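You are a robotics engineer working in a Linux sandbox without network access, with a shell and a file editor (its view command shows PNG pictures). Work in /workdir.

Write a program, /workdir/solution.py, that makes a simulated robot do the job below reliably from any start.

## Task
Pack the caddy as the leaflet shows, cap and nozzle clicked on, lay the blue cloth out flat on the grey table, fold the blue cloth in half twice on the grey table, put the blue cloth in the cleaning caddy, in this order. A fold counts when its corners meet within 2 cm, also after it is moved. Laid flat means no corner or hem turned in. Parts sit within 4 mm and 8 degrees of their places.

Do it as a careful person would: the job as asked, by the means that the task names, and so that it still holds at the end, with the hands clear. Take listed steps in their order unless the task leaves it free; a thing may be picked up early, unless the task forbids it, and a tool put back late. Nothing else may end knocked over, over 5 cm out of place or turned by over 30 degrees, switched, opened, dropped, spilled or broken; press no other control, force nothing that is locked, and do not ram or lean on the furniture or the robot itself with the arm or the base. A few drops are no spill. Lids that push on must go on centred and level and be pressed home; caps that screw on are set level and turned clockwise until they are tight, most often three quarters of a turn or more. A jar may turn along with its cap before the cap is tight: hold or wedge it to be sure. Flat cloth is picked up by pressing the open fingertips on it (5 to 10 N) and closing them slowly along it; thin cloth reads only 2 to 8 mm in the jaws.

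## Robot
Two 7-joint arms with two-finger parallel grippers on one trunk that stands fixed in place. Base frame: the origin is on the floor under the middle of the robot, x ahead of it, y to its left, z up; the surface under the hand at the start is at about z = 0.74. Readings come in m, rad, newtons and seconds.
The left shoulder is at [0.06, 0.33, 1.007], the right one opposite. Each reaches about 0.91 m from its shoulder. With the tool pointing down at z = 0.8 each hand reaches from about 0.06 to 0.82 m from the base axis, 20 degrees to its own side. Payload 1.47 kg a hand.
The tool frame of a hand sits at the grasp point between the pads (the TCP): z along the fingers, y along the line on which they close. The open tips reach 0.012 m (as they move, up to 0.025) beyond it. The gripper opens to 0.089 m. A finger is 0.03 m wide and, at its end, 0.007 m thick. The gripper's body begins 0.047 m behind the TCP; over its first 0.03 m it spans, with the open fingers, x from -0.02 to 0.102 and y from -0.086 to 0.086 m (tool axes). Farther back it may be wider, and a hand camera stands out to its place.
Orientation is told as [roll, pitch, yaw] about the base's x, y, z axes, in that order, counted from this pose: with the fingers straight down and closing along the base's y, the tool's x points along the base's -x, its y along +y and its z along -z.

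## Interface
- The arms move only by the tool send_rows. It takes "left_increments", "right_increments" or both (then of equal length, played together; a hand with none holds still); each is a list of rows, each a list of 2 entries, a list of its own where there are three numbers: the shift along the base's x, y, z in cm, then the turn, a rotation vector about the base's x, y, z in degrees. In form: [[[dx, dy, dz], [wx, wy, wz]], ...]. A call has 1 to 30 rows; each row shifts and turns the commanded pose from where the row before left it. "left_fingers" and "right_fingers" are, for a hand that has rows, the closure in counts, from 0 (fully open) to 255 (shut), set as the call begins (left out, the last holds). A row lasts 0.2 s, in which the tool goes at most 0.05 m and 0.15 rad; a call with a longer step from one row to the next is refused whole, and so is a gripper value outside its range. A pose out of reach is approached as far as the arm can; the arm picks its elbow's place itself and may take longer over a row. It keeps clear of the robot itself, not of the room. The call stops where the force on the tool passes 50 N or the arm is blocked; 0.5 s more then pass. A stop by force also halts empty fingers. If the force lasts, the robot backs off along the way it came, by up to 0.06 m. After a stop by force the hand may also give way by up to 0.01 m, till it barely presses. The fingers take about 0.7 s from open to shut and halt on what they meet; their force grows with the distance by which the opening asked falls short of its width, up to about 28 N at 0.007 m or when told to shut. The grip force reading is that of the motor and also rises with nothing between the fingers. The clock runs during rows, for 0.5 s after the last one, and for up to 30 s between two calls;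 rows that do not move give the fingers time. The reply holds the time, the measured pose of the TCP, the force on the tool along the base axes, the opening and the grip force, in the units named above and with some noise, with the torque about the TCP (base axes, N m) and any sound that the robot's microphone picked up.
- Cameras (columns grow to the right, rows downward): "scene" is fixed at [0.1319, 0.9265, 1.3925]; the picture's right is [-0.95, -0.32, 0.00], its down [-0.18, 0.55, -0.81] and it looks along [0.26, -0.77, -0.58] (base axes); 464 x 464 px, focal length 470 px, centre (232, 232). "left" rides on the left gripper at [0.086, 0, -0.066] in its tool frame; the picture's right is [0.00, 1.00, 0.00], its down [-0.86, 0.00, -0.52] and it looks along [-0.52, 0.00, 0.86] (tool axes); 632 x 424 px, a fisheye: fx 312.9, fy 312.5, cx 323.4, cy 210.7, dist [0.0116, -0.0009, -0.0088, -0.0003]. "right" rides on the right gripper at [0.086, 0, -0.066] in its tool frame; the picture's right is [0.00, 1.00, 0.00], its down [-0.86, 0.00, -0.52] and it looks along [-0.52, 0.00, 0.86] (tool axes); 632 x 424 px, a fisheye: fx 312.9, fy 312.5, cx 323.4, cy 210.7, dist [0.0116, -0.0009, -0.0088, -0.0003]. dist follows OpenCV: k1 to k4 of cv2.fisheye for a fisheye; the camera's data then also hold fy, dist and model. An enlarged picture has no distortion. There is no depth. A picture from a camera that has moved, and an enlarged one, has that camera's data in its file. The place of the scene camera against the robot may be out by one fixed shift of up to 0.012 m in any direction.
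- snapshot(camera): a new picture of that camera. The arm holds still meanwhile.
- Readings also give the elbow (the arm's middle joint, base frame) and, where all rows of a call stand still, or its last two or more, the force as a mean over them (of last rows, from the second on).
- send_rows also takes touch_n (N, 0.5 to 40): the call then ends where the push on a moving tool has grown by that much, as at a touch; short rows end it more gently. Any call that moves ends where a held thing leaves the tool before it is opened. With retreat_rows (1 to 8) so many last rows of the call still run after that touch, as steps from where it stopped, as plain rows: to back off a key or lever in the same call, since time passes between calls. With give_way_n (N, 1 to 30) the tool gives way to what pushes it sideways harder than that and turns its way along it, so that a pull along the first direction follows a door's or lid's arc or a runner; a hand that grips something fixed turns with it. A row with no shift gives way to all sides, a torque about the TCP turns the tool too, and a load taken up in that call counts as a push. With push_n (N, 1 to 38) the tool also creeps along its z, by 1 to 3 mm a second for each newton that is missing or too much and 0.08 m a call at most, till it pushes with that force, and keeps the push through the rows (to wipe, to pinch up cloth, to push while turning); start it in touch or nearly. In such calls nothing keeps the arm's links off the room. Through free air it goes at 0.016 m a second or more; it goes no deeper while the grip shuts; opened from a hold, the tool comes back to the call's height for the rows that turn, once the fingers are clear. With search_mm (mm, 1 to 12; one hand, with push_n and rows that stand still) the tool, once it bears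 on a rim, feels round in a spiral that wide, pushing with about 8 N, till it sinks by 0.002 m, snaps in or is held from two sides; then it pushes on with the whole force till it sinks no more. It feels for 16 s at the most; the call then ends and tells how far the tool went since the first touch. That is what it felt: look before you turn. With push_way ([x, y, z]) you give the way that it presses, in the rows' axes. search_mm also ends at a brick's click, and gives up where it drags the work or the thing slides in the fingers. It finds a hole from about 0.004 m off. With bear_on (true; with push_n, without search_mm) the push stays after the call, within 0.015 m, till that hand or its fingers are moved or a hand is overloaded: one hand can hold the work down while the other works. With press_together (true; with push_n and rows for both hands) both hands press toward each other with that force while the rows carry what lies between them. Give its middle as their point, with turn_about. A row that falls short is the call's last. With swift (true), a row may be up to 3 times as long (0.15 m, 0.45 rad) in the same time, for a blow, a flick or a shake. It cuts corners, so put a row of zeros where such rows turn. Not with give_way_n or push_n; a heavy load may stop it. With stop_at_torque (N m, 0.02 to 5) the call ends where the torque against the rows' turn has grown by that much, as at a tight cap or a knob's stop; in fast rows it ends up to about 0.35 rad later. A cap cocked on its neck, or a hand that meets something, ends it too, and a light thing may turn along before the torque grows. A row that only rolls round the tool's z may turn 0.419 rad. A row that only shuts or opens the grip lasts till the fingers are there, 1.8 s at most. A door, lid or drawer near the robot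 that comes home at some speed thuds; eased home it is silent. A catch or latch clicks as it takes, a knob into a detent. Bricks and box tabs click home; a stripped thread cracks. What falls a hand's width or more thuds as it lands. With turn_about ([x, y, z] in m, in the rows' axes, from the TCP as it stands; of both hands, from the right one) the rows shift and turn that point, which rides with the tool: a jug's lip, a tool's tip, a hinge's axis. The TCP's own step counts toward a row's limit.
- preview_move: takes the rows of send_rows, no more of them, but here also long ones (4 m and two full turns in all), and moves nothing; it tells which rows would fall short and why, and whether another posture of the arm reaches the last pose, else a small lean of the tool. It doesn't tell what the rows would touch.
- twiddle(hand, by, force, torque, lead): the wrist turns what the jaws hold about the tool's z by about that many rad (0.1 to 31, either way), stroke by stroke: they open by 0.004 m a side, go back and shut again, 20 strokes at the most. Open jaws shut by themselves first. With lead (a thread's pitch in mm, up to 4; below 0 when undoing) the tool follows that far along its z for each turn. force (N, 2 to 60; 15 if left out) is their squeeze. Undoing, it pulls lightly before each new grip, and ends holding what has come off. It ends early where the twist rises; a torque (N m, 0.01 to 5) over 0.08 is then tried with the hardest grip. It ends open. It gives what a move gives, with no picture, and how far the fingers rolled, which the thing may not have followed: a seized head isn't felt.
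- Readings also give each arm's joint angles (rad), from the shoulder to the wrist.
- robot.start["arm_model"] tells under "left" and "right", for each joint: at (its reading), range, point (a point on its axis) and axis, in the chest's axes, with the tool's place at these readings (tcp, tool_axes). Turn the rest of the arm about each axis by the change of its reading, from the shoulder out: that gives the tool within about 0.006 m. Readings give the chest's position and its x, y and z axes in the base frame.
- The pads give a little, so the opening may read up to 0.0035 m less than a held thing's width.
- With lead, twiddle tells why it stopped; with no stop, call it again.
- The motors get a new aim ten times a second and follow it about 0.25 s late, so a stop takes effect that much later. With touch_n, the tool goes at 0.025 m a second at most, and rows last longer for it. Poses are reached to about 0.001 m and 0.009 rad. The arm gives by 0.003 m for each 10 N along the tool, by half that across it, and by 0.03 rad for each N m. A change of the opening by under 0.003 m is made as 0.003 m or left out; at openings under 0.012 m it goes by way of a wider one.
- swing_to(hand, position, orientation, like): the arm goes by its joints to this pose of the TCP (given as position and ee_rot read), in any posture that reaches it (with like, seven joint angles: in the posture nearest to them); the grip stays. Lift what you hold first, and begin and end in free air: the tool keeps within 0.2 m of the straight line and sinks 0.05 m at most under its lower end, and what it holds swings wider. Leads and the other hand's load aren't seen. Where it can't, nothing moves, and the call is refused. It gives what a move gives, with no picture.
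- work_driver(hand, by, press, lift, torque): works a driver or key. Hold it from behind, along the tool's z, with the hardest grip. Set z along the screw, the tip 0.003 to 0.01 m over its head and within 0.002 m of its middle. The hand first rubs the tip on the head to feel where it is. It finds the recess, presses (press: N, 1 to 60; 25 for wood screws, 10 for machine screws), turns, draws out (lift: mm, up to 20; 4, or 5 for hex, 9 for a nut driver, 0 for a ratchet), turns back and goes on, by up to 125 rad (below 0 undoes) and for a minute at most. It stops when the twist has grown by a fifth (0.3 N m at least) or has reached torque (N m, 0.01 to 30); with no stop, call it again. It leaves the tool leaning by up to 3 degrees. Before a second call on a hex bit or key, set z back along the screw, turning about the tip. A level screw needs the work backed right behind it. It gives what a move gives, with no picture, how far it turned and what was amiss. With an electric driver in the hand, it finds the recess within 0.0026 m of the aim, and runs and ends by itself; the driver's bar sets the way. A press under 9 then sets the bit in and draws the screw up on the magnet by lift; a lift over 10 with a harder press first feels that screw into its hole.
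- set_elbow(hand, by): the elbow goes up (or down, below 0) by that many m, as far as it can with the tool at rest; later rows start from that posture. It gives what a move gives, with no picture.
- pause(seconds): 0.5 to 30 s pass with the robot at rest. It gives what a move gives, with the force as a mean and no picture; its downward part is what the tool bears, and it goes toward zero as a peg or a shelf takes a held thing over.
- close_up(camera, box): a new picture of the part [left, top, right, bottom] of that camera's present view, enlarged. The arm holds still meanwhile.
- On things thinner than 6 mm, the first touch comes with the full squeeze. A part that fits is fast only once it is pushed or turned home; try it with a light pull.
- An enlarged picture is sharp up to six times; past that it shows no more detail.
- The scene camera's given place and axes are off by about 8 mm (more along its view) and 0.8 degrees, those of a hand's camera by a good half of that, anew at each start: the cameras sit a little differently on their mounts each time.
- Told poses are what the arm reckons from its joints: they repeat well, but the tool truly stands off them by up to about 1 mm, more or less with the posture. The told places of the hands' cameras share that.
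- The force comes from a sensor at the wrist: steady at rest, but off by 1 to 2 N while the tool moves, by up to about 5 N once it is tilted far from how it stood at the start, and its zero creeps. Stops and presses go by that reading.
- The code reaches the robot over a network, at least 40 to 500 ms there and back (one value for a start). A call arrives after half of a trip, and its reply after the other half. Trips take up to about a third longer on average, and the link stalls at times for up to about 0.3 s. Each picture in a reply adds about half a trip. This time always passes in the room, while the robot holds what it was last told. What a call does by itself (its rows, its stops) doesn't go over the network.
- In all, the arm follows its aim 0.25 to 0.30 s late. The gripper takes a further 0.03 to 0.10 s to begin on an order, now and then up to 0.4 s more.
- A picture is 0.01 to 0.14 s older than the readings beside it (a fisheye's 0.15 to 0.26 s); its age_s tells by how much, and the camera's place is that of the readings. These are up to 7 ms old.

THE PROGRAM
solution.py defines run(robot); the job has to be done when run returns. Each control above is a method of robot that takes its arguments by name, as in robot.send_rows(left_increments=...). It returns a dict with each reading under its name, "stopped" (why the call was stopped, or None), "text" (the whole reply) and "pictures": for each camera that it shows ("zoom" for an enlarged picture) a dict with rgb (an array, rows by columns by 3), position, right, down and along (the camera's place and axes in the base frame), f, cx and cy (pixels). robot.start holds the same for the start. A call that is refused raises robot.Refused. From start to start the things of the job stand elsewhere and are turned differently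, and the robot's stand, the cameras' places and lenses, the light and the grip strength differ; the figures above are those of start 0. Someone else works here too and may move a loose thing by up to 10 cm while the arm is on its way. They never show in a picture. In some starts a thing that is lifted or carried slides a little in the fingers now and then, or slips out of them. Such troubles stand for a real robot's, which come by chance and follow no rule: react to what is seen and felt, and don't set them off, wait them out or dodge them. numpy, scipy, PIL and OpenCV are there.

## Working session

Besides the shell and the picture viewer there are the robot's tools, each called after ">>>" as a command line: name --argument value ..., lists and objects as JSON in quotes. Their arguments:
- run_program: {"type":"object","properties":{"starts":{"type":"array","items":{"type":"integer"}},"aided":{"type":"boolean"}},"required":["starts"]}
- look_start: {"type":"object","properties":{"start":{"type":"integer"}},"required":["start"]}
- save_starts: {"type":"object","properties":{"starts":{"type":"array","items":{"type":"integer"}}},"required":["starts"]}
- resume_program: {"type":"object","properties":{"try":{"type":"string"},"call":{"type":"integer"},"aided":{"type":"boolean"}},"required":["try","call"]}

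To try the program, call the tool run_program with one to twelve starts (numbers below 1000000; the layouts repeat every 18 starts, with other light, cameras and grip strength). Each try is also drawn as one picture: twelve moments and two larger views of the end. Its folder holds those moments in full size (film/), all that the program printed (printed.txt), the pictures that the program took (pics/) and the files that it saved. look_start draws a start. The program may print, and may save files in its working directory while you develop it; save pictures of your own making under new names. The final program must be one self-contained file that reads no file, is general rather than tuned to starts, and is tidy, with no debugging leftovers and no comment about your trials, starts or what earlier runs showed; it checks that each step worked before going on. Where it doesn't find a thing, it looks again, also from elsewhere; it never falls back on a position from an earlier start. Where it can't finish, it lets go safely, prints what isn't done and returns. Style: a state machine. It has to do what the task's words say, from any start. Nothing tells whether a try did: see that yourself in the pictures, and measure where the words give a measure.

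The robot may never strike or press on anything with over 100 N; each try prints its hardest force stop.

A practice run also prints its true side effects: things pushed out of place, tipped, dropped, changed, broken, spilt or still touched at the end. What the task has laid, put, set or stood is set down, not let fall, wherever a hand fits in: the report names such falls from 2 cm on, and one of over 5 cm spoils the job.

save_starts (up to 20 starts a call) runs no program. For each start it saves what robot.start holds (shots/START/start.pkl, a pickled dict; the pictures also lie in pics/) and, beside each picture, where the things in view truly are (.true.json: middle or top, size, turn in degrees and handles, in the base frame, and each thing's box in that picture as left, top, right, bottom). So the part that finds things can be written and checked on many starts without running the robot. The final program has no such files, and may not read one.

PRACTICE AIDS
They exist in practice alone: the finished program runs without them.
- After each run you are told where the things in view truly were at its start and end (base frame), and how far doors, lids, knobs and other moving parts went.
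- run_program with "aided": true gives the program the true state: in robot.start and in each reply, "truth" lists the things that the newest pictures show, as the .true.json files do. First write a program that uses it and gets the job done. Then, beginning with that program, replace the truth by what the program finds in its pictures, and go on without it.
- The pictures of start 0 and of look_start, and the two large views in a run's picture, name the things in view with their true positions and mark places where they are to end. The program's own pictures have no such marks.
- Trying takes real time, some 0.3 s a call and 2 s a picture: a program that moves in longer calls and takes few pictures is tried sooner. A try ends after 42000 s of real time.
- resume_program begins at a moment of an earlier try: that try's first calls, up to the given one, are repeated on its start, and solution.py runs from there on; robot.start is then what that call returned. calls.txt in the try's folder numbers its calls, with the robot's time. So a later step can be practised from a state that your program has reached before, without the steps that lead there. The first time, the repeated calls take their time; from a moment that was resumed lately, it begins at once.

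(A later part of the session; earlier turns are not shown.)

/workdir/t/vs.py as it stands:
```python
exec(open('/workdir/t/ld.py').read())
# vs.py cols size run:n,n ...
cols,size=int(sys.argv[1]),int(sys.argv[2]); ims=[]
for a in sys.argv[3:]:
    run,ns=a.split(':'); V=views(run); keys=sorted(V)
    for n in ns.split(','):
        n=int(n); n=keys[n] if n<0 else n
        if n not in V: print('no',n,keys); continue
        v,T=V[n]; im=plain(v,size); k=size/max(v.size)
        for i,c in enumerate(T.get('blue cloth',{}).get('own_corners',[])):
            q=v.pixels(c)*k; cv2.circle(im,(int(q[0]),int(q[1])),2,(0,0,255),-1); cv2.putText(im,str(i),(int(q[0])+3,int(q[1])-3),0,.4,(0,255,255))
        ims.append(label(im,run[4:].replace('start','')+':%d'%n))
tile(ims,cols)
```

```bash
cd /workdir; cat t/ld.py; cat t/h7.py; cat t/free.py; python t/vs.py 4 450 030_start0:121 030_start1:158 030_start2:167 030_start3:129 030_start4:148 030_start6:145 030_start11:146 030_start12:143; cat src/b_sight.py | sed -n 1,140p
```

```text
import sys,glob,json,pickle,os,time
for _f in sorted(glob.glob('/workdir/src/[a-f]_*.py')):
    if 'old' not in _f: exec(compile(open(_f).read(),_f,'exec'))
np.set_printoptions(precision=4,suppress=True,linewidth=200)
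def shots(run):
    calls=[]; last=None
    for c in pickle.load(open(f'/workdir/runs/{run}/calls.pkl','rb')):
        if 'left_position' in c[3]: last=c[3]
        if c[1] in('snapshot','close_up'): calls.append((c[0],c[1],c[2],{**(last or {}),**c[3]}))
    files=[f for f in sorted(glob.glob(f'/workdir/runs/{run}/pics/*.png'),key=lambda f:int(os.path.basename(f).split('_')[0])) if not os.path.basename(f).startswith('000_')]
    out=[]
    for c,f in zip(calls,files):
        d=json.load(open(f[:-4]+'.json')); d['rgb']=cv2.imread(f)[:,:,::-1].copy(); h=c[2]['camera']; r=c[3]
        pose=None if h=='scene' else (np.array(r[h+'_position']),Rotation.from_euler('xyz',r[h+'_ee_rot']).as_matrix()@TOOL_DOWN)
        out.append(dict(pic=d,hand=h,pose=pose,file=f,reading=r,n=c[0],args=c[2]))
    return out
def sample(img,px):
    px=np.asarray(px,np.float32); sh=px.shape[:-1]; p=px.reshape(-1,sh[-1],2)
    return cv2.remap(img,p[...,0],p[...,1],cv2.INTER_LINEAR,borderMode=cv2.BORDER_REPLICATE).reshape(sh+img.shape[2:])
CAM=np.array([.0864,0,-.066])
def corrected(s,m):
    v=View(s['pic']); R=s['pose'][1]; v.origin=v.origin+R@m[:3]; v.axes=v.axes@turn(R@m[3:6]).T
    if len(m)>6: v.focal=v.focal*(1+m[6])
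    return v

def calibrated(run,cache={}):
    S=shots(run); out={}
    for h in HANDS:
        own=[s for s in S if s['hand']==h]; grey=table_grey(View(own[0]['pic']))
        m0=rough_mount(View(own[0]['pic'],own[0]['pose'],grey=grey)); m,met=fine_mount([s['pic'] for s in own[3:5]],own[3]['pose'],m0,grey); out[h]=(m0,m,met,grey)
        for s in own: s['view']=View(s['pic'],s['pose'],m,grey)
    return S,out
NAMES=['screen spray','air blower','spray cap','blower nozzle','keyboard brush']
def partviews(S):
    out={n:[] for n in NAMES}; k=-1
    for s in S[10:]:
        if s['hand']=='right': k+=1
        else: out[NAMES[k]].append(s)
    return out
def load20(st):
    f=f'/workdir/t/c{st}.pkl'; S=shots(f'020_start{st}')
    if not os.path.exists(f): pickle.dump(calibrated(f'020_start{st}')[1],open(f,'wb'))
    o=pickle.load(open(f,'rb'))
    for s in S: s['view']=View(s['pic'],s['pose'],o[s['hand']][1],o[s['hand']][3])
    return S,pickle.load(open(f'/workdir/runs/020_start{st}/T.pkl','rb'))
PN=dict(zip(NAMES,(SPRAY,BLOWER,CAP,NOZZLE,BRUSH)))
def overlay(v,p,size=500,margin=25):
    im=np.uint8(np.clip(v.rgb*140,0,255))[:,:,::-1].copy(); P,N=p.outline(v); off,fall=edge_offsets(v,p.part.edge_image(v,p.cover(v)),P,N,.0015)
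    px=v.pixels(P); a=v.pixels(p.rings()).reshape(-1,2); lo,hi=a.min(0)-margin,a.max(0)+margin; w=(hi-lo).max(); lo=(lo+hi)/2-w/2; k=size/w
    im=cv2.warpAffine(im,np.float32([[k,0,-lo[0]*k],[0,k,-lo[1]*k]]),(size,size))
    for q,o,f in zip(px,off,fall): cv2.circle(im,tuple(np.int32((q-lo)*k+.5)),1,(255,255,255) if abs(o)<.0003 and f>.05 else (255,0,255) if f>.05 else (255,128,0),-1)
    return im
def tile(ims,cols,f='/workdir/v/a.png'):
    ims=ims+[0*ims[0]]*(-len(ims)%cols); cv2.imwrite(f,np.vstack([np.hstack(ims[i:i+cols]) for i in range(0,len(ims),cols)]))
def views(run):
    """call number -> (View, truth dict)"""
    V=pickle.load(open(f'/workdir/runs/{run}/views.pkl','rb')); S={s['n']:s for s in shots(run)}; out={}
    for n,h,tool,gap,m,g,T in V:
        v=View(S[n]['pic'],tool,m,g,gap); v.file=S[n]['file']; v.hand=h; out[n]=(v,{t['name']:t for t in (T or []) if 'centre' in t})
    return out
def plain(v,size=400):
    im=np.uint8(np.clip(v.rgb*140,0,255))[:,:,::-1].copy(); k=size/max(im.shape[:2]); im=cv2.resize(im,None,fx=k,fy=k,interpolation=cv2.INTER_AREA)
    return cv2.copyMakeBorder(im,0,size-im.shape[0],0,size-im.shape[1],cv2.BORDER_CONSTANT)
def label(im,t): cv2.putText(im,str(t),(3,14),0,.5,(0,0,0),3); cv2.putText(im,str(t),(3,14),0,.5,(255,255,255),1); return im
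__name__='x'; exec(open('/workdir/t/free.py').read())
for f in ('g_pack','h_fold'): exec(open('/workdir/src/%s.py'%f).read())
class B: arms={h:Arm(pickle.load(open('/workdir/shots/0/start.pkl','rb')),h) for h in HANDS}
fingers,rest=hand_shape(0,.04)
for s in (18,19,20,21,22,23,24,28,29,31,32,34):
    V=views('025_start%d'%s); room=room_of(s%18); P=ClothPlanner(B,room); j=Folder.__new__(Folder); j.misleading=[]
    O={V[n][0].hand:Outline(V[n][0]) for n in(14,15)}; C=np.array(V[14][1]['blue cloth']['own_corners']); hems={w:P.flat_place(w)[0] for w in(1,-1)}
    def nm(c): e=np.linalg.norm((C-c.point)[:,:2],axis=1); return ('C%d'%e.argmin() if e.min()<.02 else '--')+' %.2f'%c.score
    line='%d L%d'%(s,s%18)
    if j.choose_pair(P,O,hems): line+=' PAIR %s'%[nm(c) for c,_ in j.grips.values()]
    if j.choose_corner(P,O,hems): line+=' ONE %s out %.0f to %s'%([(h,nm(c)) for h,(c,_) in j.grips.items()],j.hem.out[0],j.unrolling[-1][0].round(2))
    h,=j.grips; c,al=j.grips[h]; r=P.sliding(h,c,al); line+=' slide %s'%(None if r is None else (r[1][0]-r[0][0]).round(3))
    c=min(O['right'].corners,key=lambda c:np.linalg.norm(c.point-C[2]))
    for cam in (1,-1):
        p,R=pinch_pose(c.point,*c.hem(c.edges[1]),camera=cam); line+=' | fing %.0f rest %.0f slack %.2f'%(1000*P.obstacles.clearance(p[None]+.004*UP,R[None],fingers,.0025)[0],1000*P.obstacles.clearance(p[None],R[None],rest,.008)[0],B.arms['right'].slack(B.arms['right'].posture(p,R)))
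    print(line)
exec(open('/workdir/t/ld.py').read())
SH=np.array([[.06,.33,1],[.06,-.33,1]])
def truths(s):
    T={}
    for f in glob.glob(f'/workdir/shots/{s}/pics/*.true.json'):
        d=json.load(open(f)); d=d if isinstance(d,list) else d.get('things',d)
        for t in d:
            if isinstance(t,dict) and 'centre' in t: T[t['name']]=t
    return T
def room_of(st):
    room=Room(SH); L,room.cloth,P=pickle.load(open(f'/workdir/t/room{st}.pkl','rb')); room.slabs={s:Laid(s,*l) for s,l in zip((CADDY,BOARD),L)}
    for q in PARTS: room.parts[q]=seat_of(q,room); room.packed.add(q)
    return room
if __name__=='__main__':
  ims=[]
  for st in range(18):
    room=room_of(st); T=truths(st); im=np.zeros(GRID.shape[:2],np.float32)
    if st==0: print([(n,t['centre'],t['size'],t['yaw']) for n,t in T.items() if 'size' in t and n not in PN])
    for s,l in room.slabs.items(): paint(im,l.place(s.outline),1)
    for n,t in T.items():
        if 'size' in t and n not in PN and n not in('cleaning caddy','parts board') and t['centre'][2]>.74 and t['centre'][0]>.55 and max(t['size'][:2])<.7:
            paint(im,Laid(None,np.array(t['centre']),np.radians(t['yaw'])).place(Slab.corners(-t['size'][0]/2,-t['size'][1]/2,t['size'][0]/2,t['size'][1]/2)),1)
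    im[GRID[...,0]<.2]=1; im[GRID[...,0]>.8]=1; D_=CELL*cv2.distanceTransform(np.uint8(im==0),cv2.DIST_L2,5)
    sq=box_points((-.175,.175),(-.175,.175),(0,0),.025); sq=sq[np.abs(sq).max(1)>.17]; out=[]
    cs=np.array([(x,y,0) for x in np.arange(.38,.58,.005) for y in np.arange(-.2,.25,.005)])
    for yaw in range(-40,50,10):
        cl=look_up(D_,cs[:,None]+sq@turn(np.radians(yaw)*UP).T).min(1); k=(np.minimum(cl,.04)-.02*np.linalg.norm(cs-[.45,0,0],axis=1)).argmax(); out.append((min(cl[k],.04)-.0001*abs(yaw),cl[k],yaw,cs[k]))
    b=max(out,key=lambda o:o[0]); z=out[4]; print(st,'yaw0 cl %.0f at %s | best yaw %d cl %.0f at %s'%(1000*z[1],z[3][:2].round(2),b[2],1000*b[1],b[3][:2].round(2)))
    v=np.uint8(np.dstack([200-im*120]*3)); 
    for q in PARTS: cv2.circle(v,tuple(np.int32(to_cells(room.parts[q].centre))),8,(0,0,255),-1)
    v[room.cloth]=(255,170,120)
    cv2.polylines(v,[np.int32(to_cells(Laid(None,b[3],np.radians(b[2])).place(Slab.corners(-.175,-.175,.175,.175))))],True,(255,0,0),2)
    v=np.ascontiguousarray(v[140:620,100:380].transpose(1,0,2)[::-1,::-1]); ims.append(label(cv2.resize(v,None,fx=.75,fy=.75,interpolation=cv2.INTER_AREA),st))
  tile(ims,4)


# ---------------------------------------------------------------- the cameras

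class View:
    """A picture with the geometry of the camera that took it; the grey table reads 1 in each colour."""

    def __init__(self, picture, tool=None, mount=np.zeros(6), grey=np.ones(3), gap=FULL_GAP):
        self.rgb = cv2.GaussianBlur(np.float32(picture["rgb"]), (0, 0), 0.7) / np.float32(grey)
        self.origin = np.array(picture["position"], float)
        self.axes = np.array([picture["right"], picture["down"], picture["along"]], float)
        self.centre = np.array([picture["cx"], picture["cy"]], float)
        self.focal = np.array([picture["f"], picture.get("fy", picture["f"])], float)
        self.fisheye = np.array(picture["dist"], float) if picture.get("model") == "fisheye" else None
        self.size = np.array(self.rgb.shape[1::-1])
        self.tool, self.gap = tool, gap
        if tool is not None:
            self.origin = self.origin + tool[1] @ mount[:3]
            self.axes = self.axes @ turn(tool[1] @ mount[3:]).T

    def bend(self, theta):
        return theta * np.polyval(np.r_[self.fisheye[::-1], 1.0], theta ** 2)

    def pixels(self, points):
        q = (np.asarray(points, float) - self.origin) @ self.axes.T
        if self.fisheye is None:
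            flat = q[..., :2] / np.maximum(q[..., 2:], 1e-3)
        else:
            radius = np.maximum(np.linalg.norm(q[..., :2], axis=-1, keepdims=True), 1e-9)
            flat = q[..., :2] / radius * self.bend(np.minimum(np.arctan2(radius, q[..., 2:]), 1.45))
        return self.centre + self.focal * flat

    def rays(self, pixels):
        flat = (np.asarray(pixels, float) - self.centre) / self.focal
        if self.fisheye is not None:
            radius = np.maximum(np.linalg.norm(flat, axis=-1, keepdims=True), 1e-9)
            theta = radius.copy()
            for _ in range(4):
                theta += radius - self.bend(theta)
            flat = flat / radius * np.tan(np.minimum(theta, 1.5))
        return unit(np.concatenate([flat, np.ones_like(flat[..., :1])], axis=-1) @ self.axes)

    def on_level(self, pixels, z):
        rays = self.rays(pixels)
        return self.origin + rays * ((z - self.origin[2]) / np.minimum(rays[..., 2:], -1e-3))

    def sample(self, image, points):
        """The image's values where the points appear; not a number outside the picture."""
        pixels = np.float32(self.pixels(points))
        grid = pixels.reshape(-1, pixels.shape[-2], 2)
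        values = cv2.remap(np.float32(image), grid[..., 0], grid[..., 1], cv2.INTER_LINEAR,
                           borderMode=cv2.BORDER_CONSTANT, borderValue=[np.nan] * 4)
        return values.reshape(pixels.shape[:-1] + image.shape[2:])

    def grain(self, point):
        """The width of a pixel at that point."""
        return float(np.linalg.norm(point - self.origin) / self.focal[0])

    @cached_property
    def hsv(self):
        return cv2.cvtColor(self.rgb, cv2.COLOR_RGB2HSV)

    def coloured(self, name):
        hue, saturation, value = cv2.split(self.hsv)
        metre = self.focal[0] / max(self.origin[2] - 0.8, 0.08)
        if name == "dark":
            around = cv2.morphologyEx(value, cv2.MORPH_CLOSE, np.ones((int(0.035 * metre),) * 2))
            limit = 0.52 * np.minimum(around, 1.15 * np.median(value[self.on_table | (value > 0.5)]))
            return (value < limit) & (saturation * value < 0.09) & self.on_table
        if name == "white":
            around = cv2.morphologyEx(value, cv2.MORPH_OPEN, np.ones((int(0.04 * metre),) * 2))
            warm = (hue > 15) & (hue < 65) & (saturation > 0.08) & (value > 0.6)
            return (saturation < 0.24) & (warm | (value > 1.2 * np.maximum(around, 0.85)))
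        (low, high), (pale, strong) = COLOURS[name]
        return ((hue - low) % 360 < high - low) & (saturation > pale) & (saturation < strong) & (value > 0.15)

    @cached_property
    def on_table(self):
        """Where the picture looks at the part of the table that the job is done on."""
        coarse = np.dstack(np.meshgrid(*(np.arange(1.5, length, 4) for length in self.size)))
        x, y, _ = cv2.split(cv2.resize(np.float32(self.on_level(coarse, TABLE)), tuple(self.size)))
        return (x > NEAR_EDGE + 0.002) & (x < FAR_EDGE) & (np.abs(y) < 0.72)

    @cached_property
    def fingers(self):
        """Where the hand's own fingers and body stand in the picture."""
        mask = np.zeros(self.rgb.shape[:2], np.uint8)
        if self.tool is None:
            return mask > 0
        tip, inner = tip_length(self.gap), self.gap / 2
        boxes = [((inner, inner + 0.009), (tip - 0.042, tip)), ((inner, inner + 0.036), (tip - 0.075, tip - 0.04))]
        for side, (ys, zs) in product((-1, 1), boxes):
            corners = np.array(list(product((-0.016, 0.016), side * np.array(ys), zs)))
            pixels = self.pixels(self.tool[0] + corners @ self.tool[1].T)
            cv2.fillConvexPoly(mask, cv2.convexHull(np.int32(np.clip(pixels, -5000, 5000))), 1)
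        return mask > 0


COLOURS = {"green": ((105, 158), (0.17, 1.1)), "red": ((-12, 14), (0.5, 1.1)), "blue": ((203, 235), (0.3, 1.1)),
           "tan": ((27, 46), (0.2, 0.44)), "wood": ((22, 64), (0.3, 0.75)), "yellow": ((37, 52), (0.72, 1.1))}


def table_grey(view):
    """The colour that the bare table has in a picture taken from above it."""
    rgb = view.rgb[40:260, 120:-120].reshape(-1, 3)
    plain = rgb[(rgb.min(1) > 0.74 * rgb.max(1)) & (rgb.max(1) > 60)]
    chroma = plain / plain.sum(1, keepdims=True)
    off = np.linalg.norm(chroma - np.median(chroma, 0), axis=1)
    return np.median(plain[off <= np.median(off)], 0)


def across_view(view, points, tangents, outward):
    """Normals of edges as the camera sees them, to the side of outward."""
    normals = unit(np.cross(tangents, points - view.origin))
    return normals * np.sign((normals * outward).sum(-1, keepdims=True))


def edge_offsets(view, image, points, normals, reach):
    """How far along each normal the image falls most steeply, and by how much over three pixels."""
    grain = view.grain(points.mean(0))
    count = int(np.clip(2 * reach / grain, 8, 60))
    steps = np.linspace(-reach, reach, count + 1)
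    probes = points[:, None] + steps[:, None] * normals[:, None]
    half = max(1.5 * grain, reach / count) * normals[:, None]
    fall = np.nan_to_num(view.sample(image, probes - half) - view.sample(image, probes + half))
    best = (fall * (1 - 0.4 * (steps / reach) ** 2)).argmax(1)
    rows, inner = np.arange(len(points)), np.clip(best, 1, count - 1)
    before, peak, after = fall[rows, inner - 1], fall[rows, inner], fall[rows, inner + 1]
    fine = np.clip((before - after) / np.minimum(2 * (before - 2 * peak + after), -1e-6), -1, 1)
    return steps[inner] + fine * (steps[1] - steps[0]), np.where(best == inner, peak, 0.0)


def edge_equations(view, image, points, normals, pivot, reach, contrast=0.06):
    """Linear equations for the shift and turn that take a model's edges onto the picture's."""
    offsets, fall = edge_offsets(view, image, points, normals, reach)
    rays = unit(points + offsets[:, None] * normals - view.origin)
    planes = unit(normals - (normals * rays).sum(1, keepdims=True) * rays)
    rows = np.c_[planes, np.cross(points - pivot, planes)]
    return rows, ((view.origin - points) * planes).sum(1), np.clip(fall / contrast - 1, 0, 1)
```

View /workdir/v/a.png

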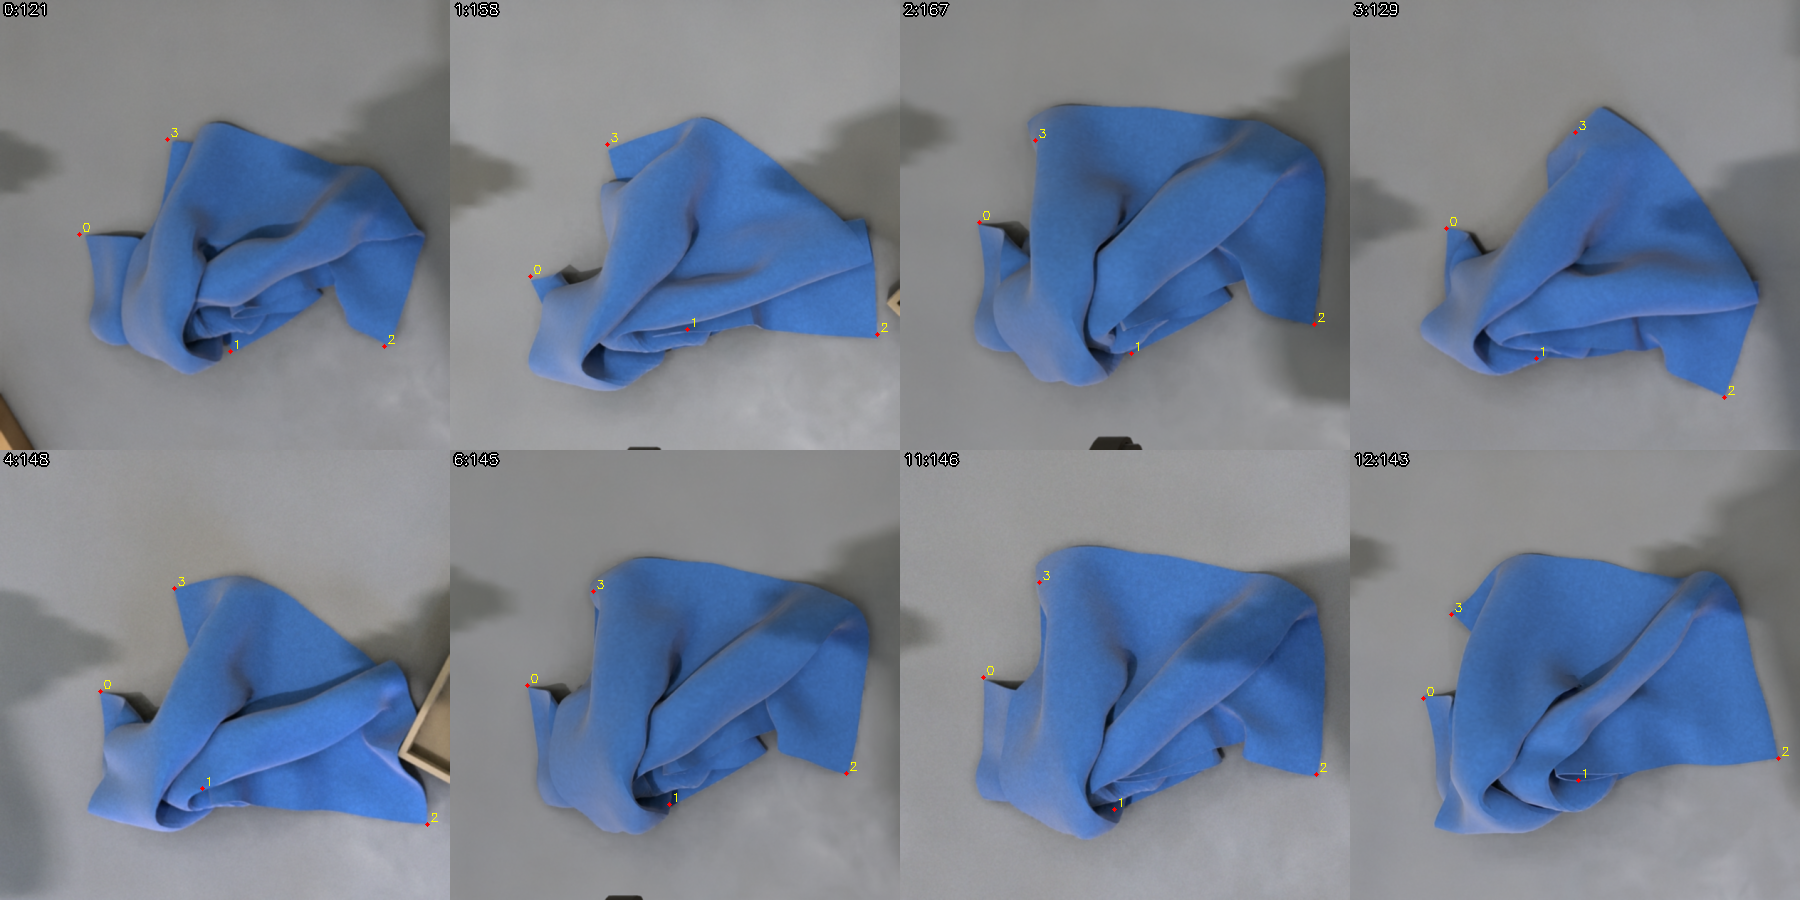

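```bash
cd /workdir; cp -r src src_1130; grep -h "way -1" runs/030_*/log.txt | head; for s in 0 2 5 6 8 13 16; do echo "== $s"; grep -A3 "CLOSE_FIRST_FOLD" runs/030_start$s/log.txt | cut -c1-200 | head -4; grep "strip" runs/030_start$s/log.txt | head -1; done; sed -n '/^class Cameras/,/^class /p' src/b_sight.py | head -80
```

```text
      pair 0.87 way -1 C0[3 3] s0.84 / C1[ 2 -2] s0.63 hem 350
      pair 0.50 way -1 C0[-1  2] s0.38 / C2[ 2 -2] s0.69 hem 344
      pair 0.37 way -1 C0[0 3] s0.28 / C2[ 1 -2] s0.68 hem 347
      pair -0.30 way -1 C0[-1  1] s0.53 / C2[-2  0] s0.70 hem 371
      pair -0.18 way -1 -- s0.24 / C2[-2  0] s0.70 hem 291
      pair 0.63 way -1 C0[-3  0] s0.61 / C3[0 0] s0.55 hem 310
      pair 0.25 way -1 C3[-2  0] s0.52 / C2[ 7 -6] s0.23 hem 324
      pair -0.07 way -1 C0[1 0] s0.26 / C2[1 0] s0.78 hem 361
      pair -0.03 way -1 C0[0 0] s0.43 / C2[ 0 -1] s0.63 hem 330
      pair -0.24 way -1 C0[3 0] s-0.15 / C1[-1  1] s0.67 hem 345
== 0
#168 t=387 real=2206 CLOSE_FIRST_FOLD gaps 2.4 2.4 apart 308 open 0.52 top 95 C [[314, 56, 81], [631, -38, 71], [640, -153, 4], [310, -46, 1]]
      square C3[ -8 -13] s0.40 #169
      square C2[-6  0] s-0.55 #170
#172 t=391 real=2246 CHECK_FIRST_FOLD gaps 50.0 50.0 apart 308 open 0.49 top 21 MISS 34 17 [ 9 33  0] [ 14 -10  -2]
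      strip [ 0.4699 -0.0178  0.74  ] turn 75
== 2
#236 t=555 real=2829 CLOSE_FIRST_FOLD gaps 2.8 2.8 apart 301 open 0.54 top 96 C [[319, 63, 80], [642, -24, 79], [629, -128, 9], [292, -42, 1]]
      square C3[0 0] s0.16 #237
      square C2[ 0 -5] s0.33 #238
#240 t=560 real=2903 CHECK_FIRST_FOLD gaps 49.9 49.9 apart 303 open 0.51 top 14 MISS 5 8 [ 2  5 -1] [ 3 -8 -2]
      strip [ 0.4699 -0.0116  0.74  ] turn 75
== 5
#127 t=309 real=1739 CLOSE_FIRST_FOLD gaps 2.4 2.4 apart 305 open 0.56 top 96 C [[318, 61, 81], [645, -26, 81], [637, -135, 4], [297, -52, 8]]
      square C3[-5 -3] s0.54 #128
      square C2[-2  0] s0.47 #129
#131 t=314 real=1786 CHECK_FIRST_FOLD gaps 50.4 50.4 apart 305 open 0.52 top 9 MISS 4 4 [ 4  1 -1] [ 4 -2 -2]
      strip [ 0.4699 -0.0132  0.74  ] turn 75
== 6
#201 t=495 real=2622 CLOSE_FIRST_FOLD gaps 2.4 2.4 apart 311 open 0.55 top 109 C [[240, -6, 11], [288, 97, 110], [616, 46, 82], [567, -43, 1]]
      square C0[ 2 -5] s-1.04 #202
      square None #203
#205 t=499 real=2673 CHECK_FIRST_FOLD gaps 50.4 49.9 apart 309 open 0.51 top 13 MISS 9 28 [7 1 6] [ 16 -23   1]
      strip [0.4399 0.0391 0.74  ] turn 81
== 8
#190 t=460 real=2276 CLOSE_FIRST_FOLD gaps 2.5 2.5 apart 306 open 0.57 top 96 C [[316, 63, 81], [646, -27, 78], [630, -141, 3], [288, -51, 7]]
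      square C3[-5 -3] s0.46 #191
      square C2[-1  2] s0.86 #192
#194 t=465 real=2326 CHECK_FIRST_FOLD gaps 49.9 50.5 apart 307 open 0.52 top 7 MISS 2 4 [ 2  0 -1] [ 4 -2 -2]
      strip [ 0.4699 -0.012   0.74  ] turn 75
== 13
#169 t=431 real=1943 CLOSE_FIRST_FOLD gaps 2.4 2.4 apart 308 open 0.56 top 96 C [[277, 95, 80], [616, 42, 81], [612, -74, 2], [268, -16, 20]]
      square C3[-5 -5] s-1.33 #170
      square C2[0 1] s0.80 #171
#173 t=435 real=2002 CHECK_FIRST_FOLD gaps 50.3 50.0 apart 307 open 0.52 top 9 MISS 2 3 [-1  2 -1] [ 1 -3 -2]
      strip [0.4399 0.0361 0.74  ] turn 81
== 16
#173 t=388 real=1889 CLOSE_FIRST_FOLD gaps 2.4 2.4 apart 304 open 0.56 top 96 C [[315, 61, 81], [644, -26, 81], [638, -137, 4], [298, -53, 19]]
      square C3[-6 -5] s-1.26 #174
      square C2[-3 -2] s0.35 #175
#177 t=393 real=1939 CHECK_FIRST_FOLD gaps 49.6 49.9 apart 305 open 0.51 top 8 MISS 2 6 [ 1  2 -1] [ 5 -3 -2]
      strip [ 0.4699 -0.014   0.74  ] turn 75
class Cameras:
    """The two hand cameras, with what has been learnt about how they sit and what colour they give."""

    def __init__(self, body):
        self.body, self.mounts, self.greys, self.lenses = body, {}, {}, {}

    def calibrate(self, hand):
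        """Needs open fingers over the table; gives the whole view that it began with."""
        picture, tool = self.picture(hand), self.body.pose(hand)
        grey = table_grey(View(picture))
        mount = rough_mount(View(picture, tool, grey=grey))
        self.lenses[hand] = View(picture, tool, mount, grey)
        fingers = np.split(tool[0] + finger_edges()[0] @ tool[1].T, 2)
        mount, met = fine_mount([self.picture(hand, finger, 0.004) for finger in fingers], tool, mount, grey)
        self.mounts[hand], self.greys[hand], self.lenses[hand] = mount, grey, View(picture, tool, mount, grey)
        return self.lenses[hand], met

    def picture(self, hand, points=None, margin=0.0):
        """The whole picture, or an enlarged one of those points with a margin round them."""
        if points is not None:
            lens, (p, R) = self.lenses[hand], self.body.pose(hand)
            points = lens.tool[0] + (np.reshape(points, (-1, 3)) - p) @ R @ lens.tool[1].T
            pixels = np.clip(lens.pixels(points), 0, lens.size)
            half = max(np.ptp(pixels, axis=0).max() / 2 + margin / lens.grain(points.mean(0)), 45)
            if half < lens.size[1] / 2:
                middle = np.clip((pixels.min(0) + pixels.max(0)) / 2, half, lens.size - half)
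                box = [int(edge) for edge in np.r_[middle - half, middle - half] + [0, 0, int(2 * half), int(2 * half)]]
                return self.body.call("close_up", camera=hand, box=box)["pictures"]["zoom"]
        return self.body.call("snapshot", camera=hand)["pictures"][hand]

    def look(self, hand, points=None, margin=0.02):
        return View(self.picture(hand, points, margin), self.body.pose(hand), self.mounts[hand], self.greys[hand],
                    self.body.gap(hand))
```

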